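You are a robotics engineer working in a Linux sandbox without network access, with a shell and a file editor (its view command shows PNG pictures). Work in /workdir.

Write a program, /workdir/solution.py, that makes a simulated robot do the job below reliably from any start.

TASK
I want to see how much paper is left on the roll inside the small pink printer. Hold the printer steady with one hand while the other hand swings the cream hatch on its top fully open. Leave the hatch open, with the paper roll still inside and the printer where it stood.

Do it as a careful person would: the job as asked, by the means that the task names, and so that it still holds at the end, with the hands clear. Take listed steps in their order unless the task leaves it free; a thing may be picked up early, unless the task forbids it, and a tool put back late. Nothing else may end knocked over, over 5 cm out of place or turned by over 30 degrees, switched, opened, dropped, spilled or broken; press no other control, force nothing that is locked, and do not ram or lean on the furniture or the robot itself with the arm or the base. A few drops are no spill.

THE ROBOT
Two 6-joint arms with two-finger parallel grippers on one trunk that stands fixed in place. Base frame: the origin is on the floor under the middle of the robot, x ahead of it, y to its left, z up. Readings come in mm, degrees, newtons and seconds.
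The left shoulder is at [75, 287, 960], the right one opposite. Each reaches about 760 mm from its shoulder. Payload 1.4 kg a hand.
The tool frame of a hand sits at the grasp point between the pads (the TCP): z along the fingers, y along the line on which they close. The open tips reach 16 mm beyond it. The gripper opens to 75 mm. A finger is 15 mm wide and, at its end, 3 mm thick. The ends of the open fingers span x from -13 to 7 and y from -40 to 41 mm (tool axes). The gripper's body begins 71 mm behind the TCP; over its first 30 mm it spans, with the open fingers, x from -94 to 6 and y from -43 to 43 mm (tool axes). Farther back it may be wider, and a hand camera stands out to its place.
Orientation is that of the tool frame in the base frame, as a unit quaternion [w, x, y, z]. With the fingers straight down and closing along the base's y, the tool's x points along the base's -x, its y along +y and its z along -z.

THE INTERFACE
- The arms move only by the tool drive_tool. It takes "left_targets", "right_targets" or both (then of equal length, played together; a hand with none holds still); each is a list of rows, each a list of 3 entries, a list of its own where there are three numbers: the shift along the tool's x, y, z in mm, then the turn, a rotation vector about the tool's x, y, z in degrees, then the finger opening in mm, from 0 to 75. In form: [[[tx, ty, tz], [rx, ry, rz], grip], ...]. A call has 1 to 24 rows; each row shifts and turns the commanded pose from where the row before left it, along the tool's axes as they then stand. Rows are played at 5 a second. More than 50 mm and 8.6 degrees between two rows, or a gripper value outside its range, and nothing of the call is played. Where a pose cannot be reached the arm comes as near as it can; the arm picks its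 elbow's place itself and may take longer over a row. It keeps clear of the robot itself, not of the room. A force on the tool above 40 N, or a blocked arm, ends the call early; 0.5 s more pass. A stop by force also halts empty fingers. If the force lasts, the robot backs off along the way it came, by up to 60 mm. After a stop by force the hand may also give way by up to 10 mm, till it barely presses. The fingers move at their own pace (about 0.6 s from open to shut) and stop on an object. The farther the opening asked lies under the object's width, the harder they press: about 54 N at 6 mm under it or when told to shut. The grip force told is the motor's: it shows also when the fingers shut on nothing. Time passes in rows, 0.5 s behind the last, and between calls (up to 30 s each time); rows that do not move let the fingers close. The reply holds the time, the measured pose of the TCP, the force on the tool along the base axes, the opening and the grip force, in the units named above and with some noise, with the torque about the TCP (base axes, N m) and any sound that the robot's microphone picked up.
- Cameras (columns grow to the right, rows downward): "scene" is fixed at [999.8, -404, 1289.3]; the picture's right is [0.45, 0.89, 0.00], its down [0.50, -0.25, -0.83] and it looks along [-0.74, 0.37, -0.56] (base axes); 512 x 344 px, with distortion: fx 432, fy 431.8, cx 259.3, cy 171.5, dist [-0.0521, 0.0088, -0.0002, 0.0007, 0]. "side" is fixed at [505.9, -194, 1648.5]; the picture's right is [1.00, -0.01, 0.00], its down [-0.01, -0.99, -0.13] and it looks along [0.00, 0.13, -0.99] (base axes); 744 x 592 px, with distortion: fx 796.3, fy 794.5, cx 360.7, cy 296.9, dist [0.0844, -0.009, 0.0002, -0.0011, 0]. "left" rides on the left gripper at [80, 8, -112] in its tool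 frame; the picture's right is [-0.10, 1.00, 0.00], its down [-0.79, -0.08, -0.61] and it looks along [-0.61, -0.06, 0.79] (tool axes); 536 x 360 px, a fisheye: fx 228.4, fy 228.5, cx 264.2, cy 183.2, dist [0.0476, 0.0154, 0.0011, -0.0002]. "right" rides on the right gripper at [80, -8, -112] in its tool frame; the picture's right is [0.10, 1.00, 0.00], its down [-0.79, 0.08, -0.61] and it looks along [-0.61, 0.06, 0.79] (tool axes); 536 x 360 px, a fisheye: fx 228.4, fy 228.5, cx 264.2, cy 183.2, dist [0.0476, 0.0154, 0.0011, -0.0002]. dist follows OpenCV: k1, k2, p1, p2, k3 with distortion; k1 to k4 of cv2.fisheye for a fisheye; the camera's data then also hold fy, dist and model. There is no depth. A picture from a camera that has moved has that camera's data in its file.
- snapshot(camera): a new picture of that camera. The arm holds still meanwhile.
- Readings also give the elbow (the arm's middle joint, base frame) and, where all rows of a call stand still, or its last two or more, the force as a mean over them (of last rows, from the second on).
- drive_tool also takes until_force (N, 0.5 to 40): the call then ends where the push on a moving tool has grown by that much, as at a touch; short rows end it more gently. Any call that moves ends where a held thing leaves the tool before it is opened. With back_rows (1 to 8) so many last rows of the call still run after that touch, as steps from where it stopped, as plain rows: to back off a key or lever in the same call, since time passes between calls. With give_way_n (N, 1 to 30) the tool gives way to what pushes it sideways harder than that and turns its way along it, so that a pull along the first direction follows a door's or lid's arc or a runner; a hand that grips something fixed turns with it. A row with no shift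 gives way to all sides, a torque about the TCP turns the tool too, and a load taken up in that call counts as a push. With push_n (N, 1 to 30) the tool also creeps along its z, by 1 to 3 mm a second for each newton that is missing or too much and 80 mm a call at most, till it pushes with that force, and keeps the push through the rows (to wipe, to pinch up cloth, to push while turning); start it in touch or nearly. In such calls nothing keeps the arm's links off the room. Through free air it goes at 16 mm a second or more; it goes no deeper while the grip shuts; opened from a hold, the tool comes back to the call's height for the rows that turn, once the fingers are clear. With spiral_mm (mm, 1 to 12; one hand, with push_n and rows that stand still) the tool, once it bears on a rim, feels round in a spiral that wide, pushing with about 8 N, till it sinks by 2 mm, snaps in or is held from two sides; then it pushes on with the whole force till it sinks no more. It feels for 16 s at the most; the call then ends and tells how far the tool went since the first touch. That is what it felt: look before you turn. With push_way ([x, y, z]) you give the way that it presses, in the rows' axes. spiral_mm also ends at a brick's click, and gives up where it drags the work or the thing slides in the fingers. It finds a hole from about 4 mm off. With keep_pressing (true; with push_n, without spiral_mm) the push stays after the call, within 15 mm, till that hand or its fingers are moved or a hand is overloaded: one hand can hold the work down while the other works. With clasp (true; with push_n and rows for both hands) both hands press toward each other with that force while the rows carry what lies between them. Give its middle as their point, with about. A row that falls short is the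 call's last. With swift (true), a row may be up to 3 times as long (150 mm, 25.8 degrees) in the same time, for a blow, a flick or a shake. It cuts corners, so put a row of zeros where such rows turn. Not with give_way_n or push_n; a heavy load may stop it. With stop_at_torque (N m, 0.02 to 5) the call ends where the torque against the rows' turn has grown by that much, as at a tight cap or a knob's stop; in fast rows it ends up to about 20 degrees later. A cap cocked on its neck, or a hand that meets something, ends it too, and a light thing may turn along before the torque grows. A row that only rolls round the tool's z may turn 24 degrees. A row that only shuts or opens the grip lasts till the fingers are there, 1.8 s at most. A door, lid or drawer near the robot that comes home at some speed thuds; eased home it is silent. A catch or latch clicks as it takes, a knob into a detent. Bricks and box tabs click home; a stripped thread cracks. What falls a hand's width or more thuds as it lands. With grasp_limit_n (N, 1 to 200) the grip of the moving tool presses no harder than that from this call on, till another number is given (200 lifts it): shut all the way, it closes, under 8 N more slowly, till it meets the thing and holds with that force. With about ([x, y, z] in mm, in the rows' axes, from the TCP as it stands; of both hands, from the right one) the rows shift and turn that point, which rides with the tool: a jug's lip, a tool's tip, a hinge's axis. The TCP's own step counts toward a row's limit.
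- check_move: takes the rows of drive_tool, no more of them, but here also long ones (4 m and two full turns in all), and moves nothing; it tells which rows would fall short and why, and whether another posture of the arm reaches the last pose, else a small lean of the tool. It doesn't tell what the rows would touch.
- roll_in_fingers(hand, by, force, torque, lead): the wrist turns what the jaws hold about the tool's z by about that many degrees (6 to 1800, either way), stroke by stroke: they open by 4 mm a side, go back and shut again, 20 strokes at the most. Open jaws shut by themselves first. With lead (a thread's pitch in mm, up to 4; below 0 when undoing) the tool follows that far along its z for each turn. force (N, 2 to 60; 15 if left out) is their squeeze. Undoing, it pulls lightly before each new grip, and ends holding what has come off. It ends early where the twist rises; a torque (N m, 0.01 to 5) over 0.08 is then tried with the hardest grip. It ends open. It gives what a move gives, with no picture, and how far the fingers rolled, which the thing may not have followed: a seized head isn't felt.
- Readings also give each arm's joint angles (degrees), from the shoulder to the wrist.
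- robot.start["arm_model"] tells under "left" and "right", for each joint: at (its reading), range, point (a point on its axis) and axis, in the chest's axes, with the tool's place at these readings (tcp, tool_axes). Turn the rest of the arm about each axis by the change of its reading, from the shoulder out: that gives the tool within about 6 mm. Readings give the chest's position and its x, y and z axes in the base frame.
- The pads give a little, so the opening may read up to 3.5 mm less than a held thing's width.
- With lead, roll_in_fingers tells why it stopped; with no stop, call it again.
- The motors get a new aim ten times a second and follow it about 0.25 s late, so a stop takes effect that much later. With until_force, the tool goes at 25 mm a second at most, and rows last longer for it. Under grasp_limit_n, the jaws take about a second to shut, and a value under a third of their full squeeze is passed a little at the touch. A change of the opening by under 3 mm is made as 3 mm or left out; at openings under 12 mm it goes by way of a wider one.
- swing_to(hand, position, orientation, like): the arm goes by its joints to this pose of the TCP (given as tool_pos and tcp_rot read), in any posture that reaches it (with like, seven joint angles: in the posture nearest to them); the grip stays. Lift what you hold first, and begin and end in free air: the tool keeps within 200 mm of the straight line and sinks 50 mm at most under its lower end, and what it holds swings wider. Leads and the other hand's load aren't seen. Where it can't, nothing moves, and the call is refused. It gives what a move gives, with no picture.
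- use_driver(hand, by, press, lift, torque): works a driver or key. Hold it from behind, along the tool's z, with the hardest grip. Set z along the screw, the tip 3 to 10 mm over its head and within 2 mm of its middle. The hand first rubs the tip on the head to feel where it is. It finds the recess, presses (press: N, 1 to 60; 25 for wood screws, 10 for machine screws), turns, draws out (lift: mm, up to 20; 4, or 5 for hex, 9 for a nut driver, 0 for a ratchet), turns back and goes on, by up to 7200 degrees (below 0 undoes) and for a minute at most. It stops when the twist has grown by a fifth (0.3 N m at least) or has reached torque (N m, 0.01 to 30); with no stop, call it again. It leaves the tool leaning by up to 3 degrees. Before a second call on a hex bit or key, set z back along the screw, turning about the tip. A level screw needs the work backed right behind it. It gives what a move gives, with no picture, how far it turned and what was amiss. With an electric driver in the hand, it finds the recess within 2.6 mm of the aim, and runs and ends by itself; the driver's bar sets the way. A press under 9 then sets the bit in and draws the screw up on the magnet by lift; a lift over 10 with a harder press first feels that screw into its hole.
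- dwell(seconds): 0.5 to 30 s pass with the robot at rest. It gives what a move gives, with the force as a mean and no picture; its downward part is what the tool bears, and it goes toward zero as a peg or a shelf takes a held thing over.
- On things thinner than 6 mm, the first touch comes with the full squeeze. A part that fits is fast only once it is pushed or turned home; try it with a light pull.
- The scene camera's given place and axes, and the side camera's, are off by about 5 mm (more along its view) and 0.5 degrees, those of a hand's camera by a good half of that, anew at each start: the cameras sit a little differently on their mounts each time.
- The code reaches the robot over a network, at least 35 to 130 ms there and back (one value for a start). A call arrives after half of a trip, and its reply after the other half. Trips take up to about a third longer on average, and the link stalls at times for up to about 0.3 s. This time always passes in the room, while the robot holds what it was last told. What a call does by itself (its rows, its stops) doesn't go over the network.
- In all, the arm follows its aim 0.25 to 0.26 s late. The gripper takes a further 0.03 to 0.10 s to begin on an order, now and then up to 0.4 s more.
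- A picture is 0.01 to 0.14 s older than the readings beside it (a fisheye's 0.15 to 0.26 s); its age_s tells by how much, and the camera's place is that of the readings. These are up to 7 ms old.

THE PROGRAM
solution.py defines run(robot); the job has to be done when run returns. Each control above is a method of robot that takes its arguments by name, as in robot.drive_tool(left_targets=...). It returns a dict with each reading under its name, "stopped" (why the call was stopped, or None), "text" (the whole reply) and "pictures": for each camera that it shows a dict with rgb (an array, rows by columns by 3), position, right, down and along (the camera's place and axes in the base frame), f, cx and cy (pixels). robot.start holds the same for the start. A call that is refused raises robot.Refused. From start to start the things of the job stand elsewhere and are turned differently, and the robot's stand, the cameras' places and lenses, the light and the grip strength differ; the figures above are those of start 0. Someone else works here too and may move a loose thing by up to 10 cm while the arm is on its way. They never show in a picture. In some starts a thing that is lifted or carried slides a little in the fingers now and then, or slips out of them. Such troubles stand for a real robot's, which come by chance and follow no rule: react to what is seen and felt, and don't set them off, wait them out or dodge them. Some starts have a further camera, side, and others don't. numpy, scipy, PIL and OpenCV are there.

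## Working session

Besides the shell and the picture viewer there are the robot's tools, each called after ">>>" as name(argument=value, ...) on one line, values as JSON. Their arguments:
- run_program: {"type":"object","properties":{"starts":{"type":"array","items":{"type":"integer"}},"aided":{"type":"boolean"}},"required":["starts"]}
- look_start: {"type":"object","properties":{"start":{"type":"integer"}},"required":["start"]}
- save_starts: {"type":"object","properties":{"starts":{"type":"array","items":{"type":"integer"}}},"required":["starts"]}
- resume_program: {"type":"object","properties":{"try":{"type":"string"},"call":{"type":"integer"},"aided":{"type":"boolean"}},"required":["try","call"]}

Start 0 reads:
clock: 0.0
left_tool_pos: [262.9, 76.6, 1015.4]
left_tcp_rot: [0.004, 0.002, 1.0, 0.0]
left_force: [-0.5, -0.1, -1.0]
left_torque: [-0.01, 0.0, -0.02]
left_opening: 74.9
left_grip_force: 0.0
left_joint angles: [42.3, 13.7, 0.0, 81.0, 85.0, 90.3, 42.1]
left_elbow: [121.0, 244.1, 1216.2]
right_tool_pos: [323.0, -225.9, 1001.7]
right_tcp_rot: [0.002, 0.0, 1.0, 0.004]
right_force: [0.4, -0.4, -0.2]
right_torque: [0.0, -0.03, 0.01]
right_opening: 74.9
right_grip_force: 0.1
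right_joint angles: [13.3, 9.5, 0.0, 89.4, 80.9, 89.5, 13.3]
right_elbow: [121.9, -285.0, 1219.9]
chest position: [0.1, -0.0, 959.9]
chest axes: [[1.0, -0.0002, 0.0], [0.0002, 1.0, 0.0], [0.0, 0.0, 1.0]]
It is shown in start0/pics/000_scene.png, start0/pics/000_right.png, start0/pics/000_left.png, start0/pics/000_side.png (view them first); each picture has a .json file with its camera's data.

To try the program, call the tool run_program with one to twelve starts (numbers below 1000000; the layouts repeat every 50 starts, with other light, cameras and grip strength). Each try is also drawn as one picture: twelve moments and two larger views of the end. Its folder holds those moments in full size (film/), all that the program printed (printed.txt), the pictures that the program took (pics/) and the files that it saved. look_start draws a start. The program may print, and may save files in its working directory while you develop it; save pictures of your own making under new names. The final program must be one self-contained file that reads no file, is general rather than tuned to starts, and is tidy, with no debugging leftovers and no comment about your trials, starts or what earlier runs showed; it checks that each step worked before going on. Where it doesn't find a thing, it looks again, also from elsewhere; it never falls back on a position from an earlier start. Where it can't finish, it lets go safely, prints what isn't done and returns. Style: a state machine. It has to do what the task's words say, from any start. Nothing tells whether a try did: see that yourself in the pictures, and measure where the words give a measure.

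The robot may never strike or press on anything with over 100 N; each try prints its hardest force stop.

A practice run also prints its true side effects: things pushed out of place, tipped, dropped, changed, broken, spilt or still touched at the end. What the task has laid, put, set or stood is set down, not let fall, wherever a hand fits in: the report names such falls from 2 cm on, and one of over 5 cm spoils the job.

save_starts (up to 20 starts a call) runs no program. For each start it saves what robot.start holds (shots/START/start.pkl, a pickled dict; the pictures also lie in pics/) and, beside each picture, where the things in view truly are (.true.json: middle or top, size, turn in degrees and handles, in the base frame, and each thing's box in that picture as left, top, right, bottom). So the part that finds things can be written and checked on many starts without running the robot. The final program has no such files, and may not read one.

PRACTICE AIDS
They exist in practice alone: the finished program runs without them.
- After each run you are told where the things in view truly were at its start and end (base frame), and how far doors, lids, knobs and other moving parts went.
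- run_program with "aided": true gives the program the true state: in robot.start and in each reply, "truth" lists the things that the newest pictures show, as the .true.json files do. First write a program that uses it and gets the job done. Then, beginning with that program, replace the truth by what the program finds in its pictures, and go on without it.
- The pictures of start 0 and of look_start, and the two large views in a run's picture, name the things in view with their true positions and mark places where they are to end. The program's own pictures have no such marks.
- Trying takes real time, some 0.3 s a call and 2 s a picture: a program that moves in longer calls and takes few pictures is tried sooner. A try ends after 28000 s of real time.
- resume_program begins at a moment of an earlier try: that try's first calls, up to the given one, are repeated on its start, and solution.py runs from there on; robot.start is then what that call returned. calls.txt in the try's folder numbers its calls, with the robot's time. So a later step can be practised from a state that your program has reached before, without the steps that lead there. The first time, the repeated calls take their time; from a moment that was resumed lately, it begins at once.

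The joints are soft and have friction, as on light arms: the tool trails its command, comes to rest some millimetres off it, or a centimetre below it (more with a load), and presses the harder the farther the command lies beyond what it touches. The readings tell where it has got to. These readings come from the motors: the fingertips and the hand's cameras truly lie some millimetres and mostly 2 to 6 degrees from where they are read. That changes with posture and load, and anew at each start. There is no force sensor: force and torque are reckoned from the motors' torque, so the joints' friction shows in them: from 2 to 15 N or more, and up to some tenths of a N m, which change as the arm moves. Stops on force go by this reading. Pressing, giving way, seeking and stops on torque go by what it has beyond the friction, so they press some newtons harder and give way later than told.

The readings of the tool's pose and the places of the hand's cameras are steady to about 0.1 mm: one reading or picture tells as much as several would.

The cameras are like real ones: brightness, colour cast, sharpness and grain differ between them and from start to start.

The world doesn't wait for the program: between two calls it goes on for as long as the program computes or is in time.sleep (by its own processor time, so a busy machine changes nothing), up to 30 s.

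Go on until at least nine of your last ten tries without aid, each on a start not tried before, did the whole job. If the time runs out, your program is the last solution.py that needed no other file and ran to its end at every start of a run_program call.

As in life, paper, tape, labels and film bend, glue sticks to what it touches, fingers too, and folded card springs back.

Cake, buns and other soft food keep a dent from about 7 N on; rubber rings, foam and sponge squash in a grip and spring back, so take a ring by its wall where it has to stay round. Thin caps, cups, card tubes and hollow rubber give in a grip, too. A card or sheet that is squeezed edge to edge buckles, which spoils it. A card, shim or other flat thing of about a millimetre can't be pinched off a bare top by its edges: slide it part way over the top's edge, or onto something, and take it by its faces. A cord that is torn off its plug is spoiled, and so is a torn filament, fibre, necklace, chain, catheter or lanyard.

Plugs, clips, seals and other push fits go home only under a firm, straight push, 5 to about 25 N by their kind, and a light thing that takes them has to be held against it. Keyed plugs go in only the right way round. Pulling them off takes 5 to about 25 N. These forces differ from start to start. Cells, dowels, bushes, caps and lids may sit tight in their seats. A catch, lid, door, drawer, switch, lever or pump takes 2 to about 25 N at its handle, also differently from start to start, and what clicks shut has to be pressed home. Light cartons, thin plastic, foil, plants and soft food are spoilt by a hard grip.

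```bash
cd /workdir; ls -laR . | head -50; cat start0/pics/*.json; nproc; python3 -c "import cv2, scipy, numpy; print(cv2.__version__, scipy.__version__, numpy.__version__)"; pip list 2>/dev/null
```

```text
.:
total 16
drwxr-xr-x  4 agent agent 4096 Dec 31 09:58 .
drwxr-xr-x 22 root  root  4096 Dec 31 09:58 ..
drwxr-xr-x  2 agent agent 4096 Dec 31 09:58 pics
drwxr-xr-x  3 agent agent 4096 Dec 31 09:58 start0

./pics:
total 8
drwxr-xr-x 2 agent agent 4096 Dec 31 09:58 .
drwxr-xr-x 4 agent agent 4096 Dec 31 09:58 ..

./start0:
total 12
drwxr-xr-x 3 agent agent 4096 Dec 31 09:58 .
drwxr-xr-x 4 agent agent 4096 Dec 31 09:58 ..
drwxr-xr-x 2 agent agent 4096 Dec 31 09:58 pics

./start0/pics:
total 1256
drwxr-xr-x 2 agent agent   4096 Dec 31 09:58 .
drwxr-xr-x 3 agent agent   4096 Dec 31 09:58 ..
-rw-r--r-- 1 agent agent    272 Jan  1  1970 000_left.json
-rw-r--r-- 1 agent agent 234853 Jan  1  1970 000_left.png
-rw-r--r-- 1 agent agent    270 Jan  1  1970 000_right.json
-rw-r--r-- 1 agent agent 264029 Jan  1  1970 000_right.png
-rw-r--r-- 1 agent agent    274 Jan  1  1970 000_scene.json
-rw-r--r-- 1 agent agent 260505 Jan  1  1970 000_scene.png
-rw-r--r-- 1 agent agent    275 Jan  1  1970 000_side.json
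-rw-r--r-- 1 agent agent 495287 Jan  1  1970 000_side.png
{"position": [182.8, 85.0, 1126.4], "right": [0.1012, 0.9949, 0.0016], "down": [0.7827, -0.0807, 0.6171], "along": [0.6141, -0.0612, -0.7868], "f": 228.4, "cx": 264.2, "cy": 183.2, "fy": 228.5, "dist": [0.0476, 0.0154, 0.0011, -0.0002], "model": "fisheye", "age_s": 0.195}{"position": [242.8, -235.8, 1113.6], "right": [-0.0982, 0.9952, 0.01], "down": [0.785, 0.0712, 0.6154], "along": [0.6117, 0.0682, -0.7881], "f": 228.4, "cx": 264.2, "cy": 183.2, "fy": 228.5, "dist": [0.0476, 0.0154, 0.0011, -0.0002], "model": "fisheye", "age_s": 0.166}{"position": [999.8, -404.0, 1289.3], "right": [0.4504, 0.8928, 0.0], "down": [0.4991, -0.2517, -0.8292], "along": [-0.7403, 0.3735, -0.559], "f": 432.0, "cx": 259.3, "cy": 171.5, "fy": 431.8, "dist": [-0.0521, 0.0088, -0.0002, 0.0007, 0], "model": "radial", "age_s": 0.063}{"position": [505.9, -194.0, 1648.5], "right": [0.9999, -0.0136, 0.0], "down": [-0.0135, -0.9916, -0.1289], "along": [0.0018, 0.1289, -0.9917], "f": 796.3, "cx": 360.7, "cy": 296.9, "fy": 794.5, "dist": [0.0844, -0.009, 0.0002, -0.0011, 0], "model": "radial", "age_s": 0.079}2
4.12.0 1.16.1 2.3.5
```

View /workdir/start0/pics/000_scene.png

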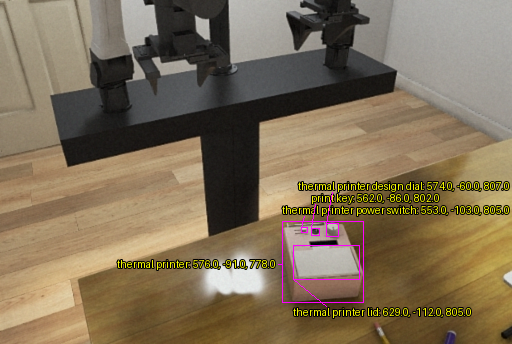

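View /workdir/start0/pics/000_right.png

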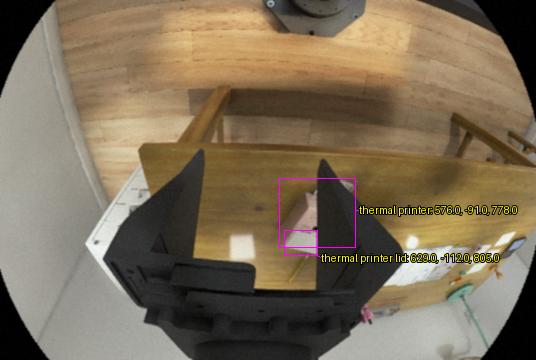

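View /workdir/start0/pics/000_left.png

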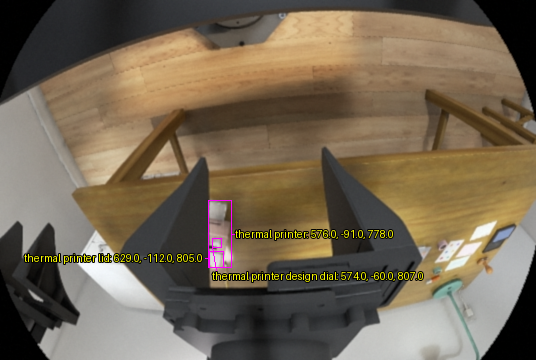

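View /workdir/start0/pics/000_side.png

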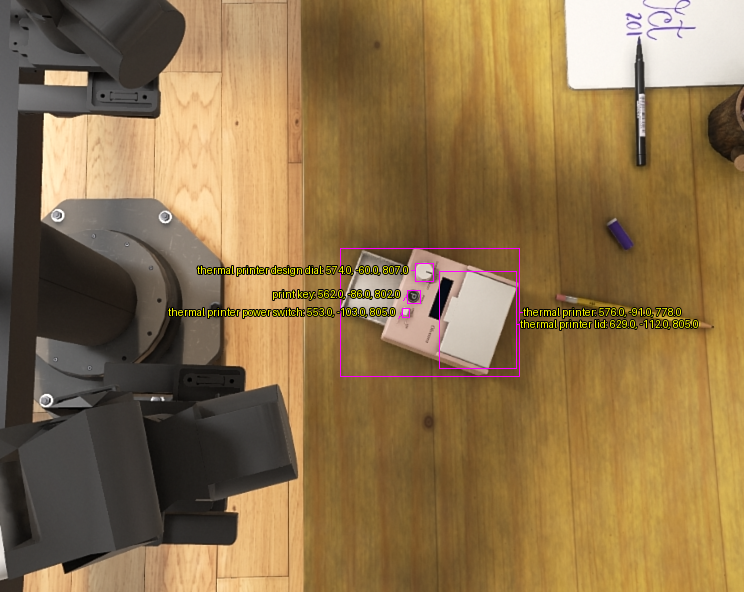

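>>> save_starts(starts=[0,1,2,3,4,5,6,7,8,9,10,11,12,13,14,15,16,17,18,19])

```text
shots/0: start.pkl, pics/000_scene.true.json, pics/000_right.true.json, pics/000_left.true.json, pics/000_side.true.json
shots/1: start.pkl, pics/000_scene.true.json, pics/000_right.true.json, pics/000_left.true.json, pics/000_side.true.json
shots/2: start.pkl, pics/000_scene.true.json, pics/000_right.true.json, pics/000_left.true.json, pics/000_side.true.json
shots/3: start.pkl, pics/000_scene.true.json, pics/000_right.true.json, pics/000_left.true.json, pics/000_side.true.json
shots/4: start.pkl, pics/000_scene.true.json, pics/000_right.true.json, pics/000_left.true.json, pics/000_side.true.json
shots/5: start.pkl, pics/000_scene.true.json, pics/000_right.true.json, pics/000_left.true.json, pics/000_side.true.json
shots/6: start.pkl, pics/000_scene.true.json, pics/000_right.true.json, pics/000_left.true.json, pics/000_side.true.json
shots/7: start.pkl, pics/000_scene.true.json, pics/000_right.true.json, pics/000_left.true.json, pics/000_side.true.json
shots/8: start.pkl, pics/000_scene.true.json, pics/000_right.true.json, pics/000_left.true.json, pics/000_side.true.json
shots/9: start.pkl, pics/000_scene.true.json, pics/000_right.true.json, pics/000_left.true.json, pics/000_side.true.json
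shots/10: start.pkl, pics/000_scene.true.json, pics/000_right.true.json, pics/000_left.true.json, pics/000_side.true.json
shots/11: start.pkl, pics/000_scene.true.json, pics/000_right.true.json, pics/000_left.true.json, pics/000_side.true.json
shots/12: start.pkl, pics/000_scene.true.json, pics/000_right.true.json, pics/000_left.true.json, pics/000_side.true.json
shots/13: start.pkl, pics/000_scene.true.json, pics/000_right.true.json, pics/000_left.true.json, pics/000_side.true.json
shots/14: start.pkl, pics/000_scene.true.json, pics/000_right.true.json, pics/000_left.true.json, pics/000_side.true.json
shots/15: start.pkl, pics/000_scene.true.json, pics/000_right.true.json, pics/000_left.true.json, pics/000_side.true.json
shots/16: start.pkl, pics/000_scene.true.json, pics/000_right.true.json, pics/000_left.true.json, pics/000_side.true.json
shots/17: start.pkl, pics/000_scene.true.json, pics/000_right.true.json, pics/000_left.true.json, pics/000_side.true.json
shots/18: start.pkl, pics/000_scene.true.json, pics/000_right.true.json, pics/000_left.true.json, pics/000_side.true.json
shots/19: start.pkl, pics/000_scene.true.json, pics/000_right.true.json, pics/000_left.true.json, pics/000_side.true.json
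```

```bash
cd /workdir; ls -R shots | head -40; cat shots/0/pics/*.true.json
```

```text
shots:
0
1
10
11
12
13
14
15
16
17
18
19
2
3
4
5
6
7
8
9

shots/0:
pics
start.pkl

shots/0/pics:
000_left.json
000_left.png
000_left.true.json
000_right.json
000_right.png
000_right.true.json
000_scene.json
000_scene.png
000_scene.true.json
000_side.json
000_side.png
000_side.true.json

{"time_s": 0.0, "things": [{"name": "thermal printer", "centre": [576.0, -91.0, 778.0], "size": [104.0, 172.0, 57.0], "yaw": -111.0, "tilt": 0, "foot_top_z": [750.0, 807.0], "box": [208, 200, 231, 267]}, {"name": "thermal printer lid", "centre": [629.0, -112.0, 805.0], "handles": [[598.0, -100.0, 806.0]], "moves": "turns", "axis": [0.36, 0.93, 0.0], "pivot": [656.0, -122.0, 803.0], "now": -0.0, "shut_open": [0.0, 105.0], "box": [209, 251, 223, 267]}, {"name": "thermal printer power switch", "centre": [553.0, -103.0, 805.0], "handles": [[553.0, -103.0, 806.0]], "moves": "slides", "axis": [-0.36, -0.93, 0.0], "now": 0.0, "shut_open": [0.0, 10.0]}, {"name": "print key", "centre": [562.0, -86.0, 802.0], "handles": [[562.0, -86.0, 804.0]], "moves": "slides", "axis": [0.0, 0.0, -1.0], "now": -0.0, "shut_open": [0.0, 2.0]}, {"name": "thermal printer design dial", "centre": [574.0, -60.0, 807.0], "handles": [[574.0, -60.0, 808.0]], "moves": "turns", "axis": [0.0, 0.0, -1.0], "pivot": [574.0, -60.0, 802.0], "now": -0.0, "shut_open": [-45.0, 45.0], "box": [212, 238, 221, 247]}]}{"time_s": 0.0, "things": [{"name": "thermal printer", "centre": [576.0, -91.0, 778.0], "size": [104.0, 172.0, 57.0], "yaw": -111.0, "tilt": 0, "foot_top_z": [750.0, 807.0], "box": [279, 178, 355, 247]}, {"name": "thermal printer lid", "centre": [629.0, -112.0, 805.0], "handles": [[598.0, -100.0, 806.0]], "moves": "turns", "axis": [0.36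, 0.93, 0.0], "pivot": [656.0, -122.0, 803.0], "now": -0.0, "shut_open": [0.0, 105.0], "box": [284, 230, 317, 255]}, {"name": "thermal printer power switch", "centre": [553.0, -103.0, 805.0], "handles": [[553.0, -103.0, 806.0]], "moves": "slides", "axis": [-0.36, -0.93, 0.0], "now": 0.0, "shut_open": [0.0, 10.0]}, {"name": "print key", "centre": [562.0, -86.0, 802.0], "handles": [[562.0, -86.0, 804.0]], "moves": "slides", "axis": [0.0, 0.0, -1.0], "now": -0.0, "shut_open": [0.0, 2.0]}, {"name": "thermal printer design dial", "centre": [574.0, -60.0, 807.0], "handles": [[574.0, -60.0, 808.0]], "moves": "turns", "axis": [0.0, 0.0, -1.0], "pivot": [574.0, -60.0, 802.0], "now": -0.0, "shut_open": [-45.0, 45.0]}]}{"time_s": 0.0, "things": [{"name": "thermal printer", "centre": [576.0, -91.0, 778.0], "size": [104.0, 172.0, 57.0], "yaw": -111.0, "tilt": 0, "foot_top_z": [750.0, 807.0], "box": [282, 221, 363, 302]}, {"name": "thermal printer lid", "centre": [629.0, -112.0, 805.0], "handles": [[598.0, -100.0, 806.0]], "moves": "turns", "axis": [0.36, 0.93, 0.0], "pivot": [656.0, -122.0, 803.0], "now": -0.0, "shut_open": [0.0, 105.0], "box": [293, 245, 359, 279]}, {"name": "thermal printer power switch", "centre": [553.0, -103.0, 805.0], "handles": [[553.0, -103.0, 806.0]], "moves": "slides", "axis": [-0.36, -0.93, 0.0], "now": 0.0, "shut_open": [0.0, 10.0], "box": [301, 227, 307, 232]}, {"name": "print key", "centre": [562.0, -86.0, 802.0], "handles": [[562.0, -86.0, 804.0]], "moves": "slides", "axis": [0.0, 0.0, -1.0], "now": -0.0, "shut_open": [0.0, 2.0], "box": [311, 228, 319, 235]}, {"name": "thermal printer design dial", "centre": [574.0, -60.0, 807.0], "handles": [[574.0, -60.0, 808.0]], "moves": "turns", "axis": [0.0, 0.0, -1.0], "pivot": [574.0, -60.0, 802.0], "now": -0.0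, "shut_open": [-45.0, 45.0], "box": [326, 223, 338, 236]}]}{"time_s": 0.0, "things": [{"name": "thermal printer", "centre": [576.0, -91.0, 778.0], "size": [104.0, 172.0, 57.0], "yaw": -111.0, "tilt": 0, "foot_top_z": [750.0, 807.0], "box": [340, 248, 519, 376]}, {"name": "thermal printer lid", "centre": [629.0, -112.0, 805.0], "handles": [[598.0, -100.0, 806.0]], "moves": "turns", "axis": [0.36, 0.93, 0.0], "pivot": [656.0, -122.0, 803.0], "now": -0.0, "shut_open": [0.0, 105.0], "box": [439, 271, 516, 368]}, {"name": "thermal printer power switch", "centre": [553.0, -103.0, 805.0], "handles": [[553.0, -103.0, 806.0]], "moves": "slides", "axis": [-0.36, -0.93, 0.0], "now": 0.0, "shut_open": [0.0, 10.0], "box": [402, 308, 409, 317]}, {"name": "print key", "centre": [562.0, -86.0, 802.0], "handles": [[562.0, -86.0, 804.0]], "moves": "slides", "axis": [0.0, 0.0, -1.0], "now": -0.0, "shut_open": [0.0, 2.0], "box": [407, 290, 420, 303]}, {"name": "thermal printer design dial", "centre": [574.0, -60.0, 807.0], "handles": [[574.0, -60.0, 808.0]], "moves": "turns", "axis": [0.0, 0.0, -1.0], "pivot": [574.0, -60.0, 802.0], "now": -0.0, "shut_open": [-45.0, 45.0], "box": [415, 263, 433, 281]}]}
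```

>>> save_starts(starts=[20,21,22,23,24,25,26,27,28,29,30,31,32,33,34])

```text
shots/20: start.pkl, pics/000_scene.true.json, pics/000_right.true.json, pics/000_left.true.json, pics/000_side.true.json
shots/21: start.pkl, pics/000_scene.true.json, pics/000_right.true.json, pics/000_left.true.json, pics/000_side.true.json
shots/22: start.pkl, pics/000_scene.true.json, pics/000_right.true.json, pics/000_left.true.json, pics/000_side.true.json
shots/23: start.pkl, pics/000_scene.true.json, pics/000_right.true.json, pics/000_left.true.json, pics/000_side.true.json
shots/24: start.pkl, pics/000_scene.true.json, pics/000_right.true.json, pics/000_left.true.json, pics/000_side.true.json
shots/25: start.pkl, pics/000_scene.true.json, pics/000_right.true.json, pics/000_left.true.json, pics/000_side.true.json
shots/26: start.pkl, pics/000_scene.true.json, pics/000_right.true.json, pics/000_left.true.json, pics/000_side.true.json
shots/27: start.pkl, pics/000_scene.true.json, pics/000_right.true.json, pics/000_left.true.json, pics/000_side.true.json
shots/28: start.pkl, pics/000_scene.true.json, pics/000_right.true.json, pics/000_left.true.json, pics/000_side.true.json
shots/29: start.pkl, pics/000_scene.true.json, pics/000_right.true.json, pics/000_left.true.json, pics/000_side.true.json
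shots/30: start.pkl, pics/000_scene.true.json, pics/000_right.true.json, pics/000_left.true.json, pics/000_side.true.json
shots/31: start.pkl, pics/000_scene.true.json, pics/000_right.true.json, pics/000_left.true.json, pics/000_side.true.json
shots/32: start.pkl, pics/000_scene.true.json, pics/000_right.true.json, pics/000_left.true.json, pics/000_side.true.json
shots/33: start.pkl, pics/000_scene.true.json, pics/000_right.true.json, pics/000_left.true.json, pics/000_side.true.json
shots/34: start.pkl, pics/000_scene.true.json, pics/000_right.true.json, pics/000_left.true.json, pics/000_side.true.json
```

```bash
cd /workdir; mkdir -p dev; cat > dev/summ.py <<'E'
import pickle, json, glob, os, numpy as np
for s in sorted(int(x) for x in os.listdir('shots')):
    st=pickle.load(open(f'shots/{s}/start.pkl','rb'))
    T={}
    for f in glob.glob(f'shots/{s}/pics/*.true.json'):
        for t in json.load(open(f))['things']: T[t['name']]=t
    p=T['thermal printer']; l=T['thermal printer lid']
    print(s, p['centre'],p['size'],p['yaw'],p['foot_top_z'],'lid',l['centre'],l['handles'],l['pivot'],l['shut_open'], list(st['pictures'].keys()), [k for k in T if 'print' not in k], st['pictures']['scene']['position'], st['chest position'])
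st=pickle.load(open(f'shots/0/start.pkl','rb'))
for k,v in st.items():
    if k!='pictures': print(k,v)
print({k:v for k,v in st['pictures']['left'].items() if k!='rgb'})
E
python3 dev/summ.py
```

```text
0 [576.0, -91.0, 778.0] [104.0, 172.0, 57.0] -111.0 [750.0, 807.0] lid [629.0, -112.0, 805.0] [[598.0, -100.0, 806.0]] [656.0, -122.0, 803.0] [0.0, 105.0] ['scene', 'right', 'left', 'side'] [] [ 999.8 -404.  1289.3] [0.1, -0.0, 959.9]
1 [568.0, -89.0, 778.0] [104.0, 172.0, 57.0] -169.0 [750.0, 807.0] lid [578.0, -145.0, 805.0] [[572.0, -112.0, 806.0]] [584.0, -173.0, 803.0] [0.0, 105.0] ['scene', 'right', 'left', 'side'] [] [ 990.7 -335.9 1310.1] [0.1, -0.1, 960.1]
2 [517.0, -67.0, 778.0] [104.0, 172.0, 57.0] -135.0 [750.0, 807.0] lid [557.0, -108.0, 805.0] [[534.0, -84.0, 806.0]] [578.0, -128.0, 803.0] [0.0, 105.0] ['scene', 'right', 'left', 'side'] [] [ 945.3   36.9 1424.3] [0.0, 0.1, 960.0]
3 [609.0, 58.0, 778.0] [104.0, 172.0, 57.0] 105.0 [750.0, 807.0] lid [554.0, 43.0, 805.0] [[586.0, 52.0, 806.0]] [526.0, 36.0, 803.0] [0.0, 105.0] ['scene', 'right', 'left', 'side'] [] [ 956.6  115.2 1470.9] [-0.0, 0.0, 960.1]
4 [586.0, -92.0, 778.0] [104.0, 172.0, 57.0] 9.0 [750.0, 807.0] lid [578.0, -35.0, 805.0] [[583.0, -68.0, 806.0]] [573.0, -7.0, 803.0] [0.0, 105.0] ['scene', 'right', 'left', 'side'] [] [ 920.5   87.8 1465.2] [0.0, -0.0, 960.0]
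5 [599.0, 35.0, 778.0] [104.0, 172.0, 57.0] 125.0 [750.0, 807.0] lid [552.0, 2.0, 805.0] [[579.0, 21.0, 806.0]] [528.0, -14.0, 803.0] [0.0, 105.0] ['scene', 'right', 'left', 'side'] [] [ 969.7  299.3 1362.1] [0.1, 0.1, 959.9]
6 [506.0, -47.0, 778.0] [104.0, 172.0, 57.0] 166.0 [750.0, 807.0] lid [492.0, -102.0, 805.0] [[500.0, -70.0, 806.0]] [485.0, -130.0, 803.0] [0.0, 105.0] ['scene', 'right', 'left', 'side'] [] [ 957.8    2.  1328.3] [-0.3, 0.1, 960.0]
7 [492.0, -3.0, 778.0] [104.0, 172.0, 57.0] 143.0 [750.0, 807.0] lid [458.0, -48.0, 805.0] [[477.0, -22.0, 806.0]] [440.0, -71.0, 803.0] [0.0, 105.0] ['scene', 'right', 'left', 'side'] [] [ 841.5 -418.4 1299.2] [-0.1, -0.1, 960.1]
8 [461.0, 0.0, 778.0] [104.0, 172.0, 57.0] 157.0 [750.0, 807.0] lid [439.0, -53.0, 805.0] [[452.0, -22.0, 806.0]] [427.0, -79.0, 803.0] [0.0, 105.0] ['scene', 'right', 'left', 'side'] [] [ 818.1 -194.7 1432.8] [0.0, 0.1, 960.1]
9 [550.0, 109.0, 778.0] [104.0, 172.0, 57.0] -21.0 [750.0, 807.0] lid [571.0, 162.0, 805.0] [[559.0, 131.0, 806.0]] [581.0, 189.0, 803.0] [0.0, 105.0] ['scene', 'right', 'left', 'side'] [] [ 960.1  132.5 1420.5] [-0.0, -0.0, 959.9]
10 [460.0, 44.0, 778.0] [104.0, 172.0, 57.0] -138.0 [750.0, 807.0] lid [498.0, 2.0, 805.0] [[476.0, 26.0, 806.0]] [518.0, -20.0, 803.0] [0.0, 105.0] ['scene', 'right', 'left', 'side'] [] [1046.2  331.3 1321.3] [-0.1, -0.1, 960.0]
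11 [500.0, -41.0, 778.0] [104.0, 172.0, 57.0] -32.0 [750.0, 807.0] lid [530.0, 7.0, 805.0] [[513.0, -20.0, 806.0]] [546.0, 32.0, 803.0] [0.0, 105.0] ['scene', 'right', 'left', 'side'] [] [ 951.   270.2 1334. ] [-0.1, 0.2, 959.9]
12 [531.0, 58.0, 778.0] [104.0, 172.0, 57.0] 118.0 [750.0, 807.0] lid [481.0, 31.0, 805.0] [[510.0, 47.0, 806.0]] [455.0, 17.0, 803.0] [0.0, 105.0] ['scene', 'right', 'left', 'side'] [] [ 781.8 -207.  1506.2] [0.0, -0.0, 960.0]
13 [593.0, -103.0, 778.0] [104.0, 172.0, 57.0] 140.0 [750.0, 807.0] lid [556.0, -146.0, 805.0] [[578.0, -121.0, 806.0]] [538.0, -169.0, 803.0] [0.0, 105.0] ['scene', 'right', 'left', 'side'] [] [1037.8   41.8 1384.4] [-0.1, -0.1, 959.9]
14 [482.0, 20.0, 778.0] [104.0, 172.0, 57.0] -18.0 [750.0, 807.0] lid [500.0, 75.0, 805.0] [[490.0, 43.0, 806.0]] [509.0, 102.0, 803.0] [0.0, 105.0] ['scene', 'right', 'left', 'side'] [] [ 926.8  344.4 1290.7] [-0.0, 0.1, 959.9]
15 [591.0, 69.0, 778.0] [104.0, 172.0, 57.0] -53.0 [750.0, 807.0] lid [636.0, 103.0, 805.0] [[610.0, 83.0, 806.0]] [659.0, 121.0, 803.0] [0.0, 105.0] ['scene', 'right', 'left', 'side'] [] [ 936.8  355.3 1387.8] [0.1, 0.1, 960.1]
16 [590.0, 126.0, 778.0] [104.0, 172.0, 57.0] 99.0 [750.0, 807.0] lid [533.0, 117.0, 805.0] [[566.0, 123.0, 806.0]] [505.0, 113.0, 803.0] [0.0, 105.0] ['scene', 'right', 'left', 'side'] [] [ 875.4 -254.  1406.9] [-0.1, -0.2, 960.0]
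17 [552.0, 94.0, 778.0] [104.0, 172.0, 57.0] -154.0 [750.0, 807.0] lid [577.0, 43.0, 805.0] [[562.0, 72.0, 806.0]] [589.0, 17.0, 803.0] [0.0, 105.0] ['scene', 'right', 'left', 'side'] [] [1037.9   34.  1310.5] [0.0, 0.1, 960.0]
18 [612.0, 81.0, 778.0] [104.0, 172.0, 57.0] -112.0 [750.0, 807.0] lid [665.0, 60.0, 805.0] [[634.0, 72.0, 806.0]] [692.0, 50.0, 803.0] [0.0, 105.0] ['scene', 'right', 'left', 'side'] [] [1075.1 -144.5 1300.2] [0.1, -0.0, 960.1]
19 [461.0, -117.0, 778.0] [104.0, 172.0, 57.0] -69.0 [750.0, 807.0] lid [514.0, -97.0, 805.0] [[483.0, -109.0, 806.0]] [541.0, -86.0, 803.0] [0.0, 105.0] ['scene', 'right', 'left', 'side'] ['pencil'] [ 765.2 -343.2 1468.9] [0.1, -0.1, 959.9]
20 [546.0, 36.0, 778.0] [104.0, 172.0, 57.0] 70.0 [750.0, 807.0] lid [493.0, 56.0, 805.0] [[524.0, 45.0, 806.0]] [466.0, 66.0, 803.0] [0.0, 105.0] ['scene', 'right', 'left', 'side'] [] [ 809.1  407.5 1451.4] [-0.0, -0.1, 959.9]
21 [536.0, -39.0, 778.0] [104.0, 172.0, 57.0] -124.0 [750.0, 807.0] lid [583.0, -71.0, 805.0] [[556.0, -53.0, 806.0]] [607.0, -88.0, 803.0] [0.0, 105.0] ['scene', 'right', 'left', 'side'] [] [ 907.  -458.9 1282.9] [-0.2, 0.1, 960.0]
22 [490.0, 9.0, 778.0] [104.0, 172.0, 57.0] 29.0 [750.0, 807.0] lid [462.0, 59.0, 805.0] [[478.0, 30.0, 806.0]] [448.0, 84.0, 803.0] [0.0, 105.0] ['scene', 'right', 'left', 'side'] [] [ 878.3 -164.8 1418.6] [0.1, -0.1, 959.9]
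23 [472.0, 60.0, 778.0] [104.0, 172.0, 57.0] 164.0 [750.0, 807.0] lid [456.0, 5.0, 805.0] [[465.0, 37.0, 806.0]] [448.0, -23.0, 803.0] [0.0, 105.0] ['scene', 'right', 'left', 'side'] [] [ 356.4  490.5 1428. ] [0.2, 0.0, 960.0]
24 [484.0, 30.0, 778.0] [104.0, 172.0, 57.0] -81.0 [750.0, 807.0] lid [541.0, 39.0, 805.0] [[508.0, 34.0, 806.0]] [569.0, 44.0, 803.0] [0.0, 105.0] ['scene', 'right', 'left', 'side'] [] [ 859.8   30.  1451.3] [-0.0, 0.1, 959.9]
25 [513.0, 4.0, 778.0] [104.0, 172.0, 57.0] -151.0 [750.0, 807.0] lid [540.0, -46.0, 805.0] [[524.0, -17.0, 806.0]] [554.0, -71.0, 803.0] [0.0, 105.0] ['scene', 'right', 'left', 'side'] [] [ 866.5  375.7 1277. ] [-0.0, 0.1, 960.1]
26 [541.0, -76.0, 778.0] [104.0, 172.0, 57.0] -101.0 [750.0, 807.0] lid [596.0, -87.0, 805.0] [[564.0, -80.0, 806.0]] [625.0, -92.0, 803.0] [0.0, 105.0] ['scene', 'right', 'left', 'side'] [] [ 906.9  310.6 1284.2] [-0.1, 0.3, 959.9]
27 [462.0, -181.0, 778.0] [104.0, 172.0, 57.0] -17.0 [750.0, 807.0] lid [479.0, -126.0, 805.0] [[469.0, -158.0, 806.0]] [487.0, -99.0, 803.0] [0.0, 105.0] ['scene', 'right', 'left', 'side'] [] [1074.9 -369.5 1703.6] [-0.1, -0.2, 960.0]
28 [500.0, 14.0, 778.0] [104.0, 172.0, 57.0] 63.0 [750.0, 807.0] lid [449.0, 40.0, 805.0] [[479.0, 25.0, 806.0]] [423.0, 53.0, 803.0] [0.0, 105.0] ['scene', 'right', 'left', 'side'] [] [ 325.6 -531.  1376.7] [0.0, -0.0, 960.1]
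29 [471.0, -26.0, 778.0] [104.0, 172.0, 57.0] 77.0 [750.0, 807.0] lid [416.0, -12.0, 805.0] [[448.0, -20.0, 806.0]] [388.0, -6.0, 803.0] [0.0, 105.0] ['scene', 'right', 'left', 'side'] [] [ 420.5 -448.8 1500. ] [0.0, 0.1, 960.0]
30 [619.0, -140.0, 778.0] [104.0, 172.0, 57.0] 158.0 [750.0, 807.0] lid [597.0, -193.0, 805.0] [[609.0, -162.0, 806.0]] [586.0, -220.0, 803.0] [0.0, 105.0] ['scene', 'right', 'left', 'side'] [] [1078.6  -57.8 1373.1] [0.1, -0.1, 960.0]
31 [465.0, 5.0, 778.0] [104.0, 172.0, 57.0] -167.0 [750.0, 807.0] lid [477.0, -50.0, 805.0] [[470.0, -18.0, 806.0]] [484.0, -79.0, 803.0] [0.0, 105.0] ['scene', 'right', 'left', 'side'] [] [ 783.3 -377.5 1342.5] [0.1, -0.1, 960.0]
32 [434.0, 1.0, 778.0] [104.0, 172.0, 57.0] -148.0 [750.0, 807.0] lid [464.0, -48.0, 805.0] [[447.0, -20.0, 806.0]] [479.0, -72.0, 803.0] [0.0, 105.0] ['scene', 'right', 'left', 'side'] [] [ 802.9 -359.5 1326.4] [-0.0, -0.0, 959.9]
33 [592.0, -92.0, 778.0] [104.0, 172.0, 57.0] 39.0 [750.0, 807.0] lid [556.0, -48.0, 805.0] [[576.0, -73.0, 806.0]] [538.0, -25.0, 803.0] [0.0, 105.0] ['scene', 'right', 'left', 'side'] [] [ 901.2 -125.4 1535.6] [0.1, -0.2, 960.0]
34 [504.0, 20.0, 778.0] [104.0, 172.0, 57.0] 28.0 [750.0, 807.0] lid [477.0, 70.0, 805.0] [[493.0, 41.0, 806.0]] [464.0, 96.0, 803.0] [0.0, 105.0] ['scene', 'right', 'left', 'side'] ['striped planet sticker', 'coral sunburst sticker', 'slim teal star sticker'] [ 808.6  340.6 1481.5] [-0.1, -0.1, 960.3]
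stopped None
text clock: 0.0
left_tool_pos: [262.9, 76.6, 1015.4]
left_tcp_rot: [0.004, 0.002, 1.0, 0.0]
left_force: [-0.5, -0.1, -1.0]
left_torque: [-0.01, 0.0, -0.02]
left_opening: 74.9
left_grip_force: 0.0
left_joint angles: [42.3, 13.7, 0.0, 81.0, 85.0, 90.3, 42.1]
left_elbow: [121.0, 244.1, 1216.2]
right_tool_pos: [323.0, -225.9, 1001.7]
right_tcp_rot: [0.002, 0.0, 1.0, 0.004]
right_force: [0.4, -0.4, -0.2]
right_torque: [0.0, -0.03, 0.01]
right_opening: 74.9
right_grip_force: 0.1
right_joint angles: [13.3, 9.5, 0.0, 89.4, 80.9, 89.5, 13.3]
right_elbow: [121.9, -285.0, 1219.9]
chest position: [0.1, -0.0, 959.9]
chest axes: [[1.0, -0.0002, 0.0], [0.0002, 1.0, 0.0], [0.0, 0.0, 1.0]]
clock 0.0
left_tool_pos [262.9, 76.6, 1015.4]
left_tcp_rot [0.004, 0.002, 1.0, 0.0]
left_force [-0.5, -0.1, -1.0]
left_torque [-0.01, 0.0, -0.02]
left_opening 74.9
left_grip_force 0.0
left_joint angles [42.3, 13.7, 0.0, 81.0, 85.0, 90.3, 42.1]
left_elbow [121.0, 244.1, 1216.2]
right_tool_pos [323.0, -225.9, 1001.7]
right_tcp_rot [0.002, 0.0, 1.0, 0.004]
right_force [0.4, -0.4, -0.2]
right_torque [0.0, -0.03, 0.01]
right_opening 74.9
right_grip_force 0.1
right_joint angles [13.3, 9.5, 0.0, 89.4, 80.9, 89.5, 13.3]
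right_elbow [121.9, -285.0, 1219.9]
chest position [0.1, -0.0, 959.9]
chest axes [[1.0, -0.0002, 0.0], [0.0002, 1.0, 0.0], [0.0, 0.0, 1.0]]
arm_model {'left': {'at': [42.29, 13.75, 0.0, 81.02, 84.98, 90.25, 42.09], 'range': [[-148.0, 173.0], [-88.0, 118.0], [0.0, 0.0], [2.0, 175.0], [-88.0, 88.0], [2.0, 178.0], [-118.0, 118.0]], 'point': [[60.0, 300.0, -40.9], [74.8, 286.5, 0.0], [74.8, 286.5, 0.0], [121.2, 244.3, 256.4], [305.5, 76.7, 295.9], [335.0, 49.9, 222.1], [306.0, 76.5, 186.6]], 'axis': [[0.0, 0.0, -1.0], [0.6729, 0.7397, 0.0], [0.0, 0.0, 0.0], [0.6729, 0.7397, 0.0], [0.6729, 0.7397, 0.0], [0.7397, -0.6729, 0.0045], [-0.0063, -0.0002, 1.0]], 'slides': [False, False, False, False, False, False, False], 'tcp': [262.8, 76.7, 55.3], 'tool_axes': [[-1.0, 0.0035, -0.0063], [0.0035, 1.0, 0.0003], [0.0063, 0.0002, -1.0]]}, 'right': {'at': [13.32, 9.47, 0.0, 89.37, 80.87, 89.51, 13.29], 'range': [[-148.0, 173.0], [-88.0, 118.0], [0.0, 0.0], [2.0, 175.0], [-88.0, 88.0], [2.0, 178.0], [-118.0, 118.0]], 'point': [[60.0, -300.0, -40.9], [79.5, -295.4, 0.0], [79.5, -295.4, 0.0], [121.7, -285.4, 260.4], [366.3, -227.5, 282.1], [405.1, -218.3, 208.3], [366.7, -227.1, 172.8]], 'axis': [[0.0, 0.0, 1.0], [-0.2304, 0.9731, 0.0], [0.0, 0.0, 0.0], [-0.2304, 0.9731, 0.0], [-0.2304, 0.9731, 0.0], [-0.9731, -0.2304, -0.0051], [0.003, 0.0096, -1.0]], 'slides': [False, False, False, False, False, False, False], 'tcp': [323.1, -225.8, 41.6], 'tool_axes': [[-1.0, -0.0006, -0.003], [-0.0006, 1.0, 0.0096], [0.003, 0.0096, -1.0]]}}
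{'position': array([ 182.8,   85. , 1126.4]), 'right': array([0.1012, 0.9949, 0.0016]), 'down': array([ 0.7827, -0.0807,  0.6171]), 'along': array([ 0.6141, -0.0612, -0.7868]), 'f': 228.4, 'cx': 264.2, 'cy': 183.2, 'fy': 228.5, 'dist': array([ 0.0476,  0.0154,  0.0011, -0.0002]), 'model': 'fisheye', 'age_s': 0.195}
```

```bash
cd /workdir; cat > dev/mont.py <<'E'
import cv2, numpy as np, sys
cam=sys.argv[1]; ids=range(int(sys.argv[2]),int(sys.argv[3]))
ims=[]
for s in ids:
    im=cv2.imread(f'shots/{s}/pics/000_{cam}.png')
    print(s,im.shape, end='; ')
    im=cv2.resize(im,(480,340),interpolation=cv2.INTER_AREA)
    cv2.putText(im,str(s),(5,20),0,0.7,(0,255,255),2)
    ims.append(im)
while len(ims)%4: ims.append(np.zeros_like(ims[0]))
cv2.imwrite(f'dev/m_{cam}.png',np.vstack([np.hstack(ims[i:i+4]) for i in range(0,len(ims),4)]))
E
python3 dev/mont.py scene 0 16; python3 dev/mont.py side 0 16
```

```text
0 (344, 512, 3); 1 (344, 512, 3); 2 (344, 512, 3); 3 (344, 512, 3); 4 (344, 512, 3); 5 (344, 512, 3); 6 (344, 512, 3); 7 (344, 512, 3); 8 (344, 512, 3); 9 (344, 512, 3); 10 (344, 512, 3); 11 (344, 512, 3); 12 (344, 512, 3); 13 (344, 512, 3); 14 (344, 512, 3); 15 (344, 512, 3); 0 (592, 744, 3); 1 (592, 744, 3); 2 (592, 744, 3); 3 (592, 744, 3); 4 (592, 744, 3); 5 (592, 744, 3); 6 (592, 744, 3); 7 (592, 744, 3); 8 (592, 744, 3); 9 (592, 744, 3); 10 (592, 744, 3); 11 (592, 744, 3); 12 (592, 744, 3); 13 (592, 744, 3); 14 (592, 744, 3); 15 (592, 744, 3); 
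```

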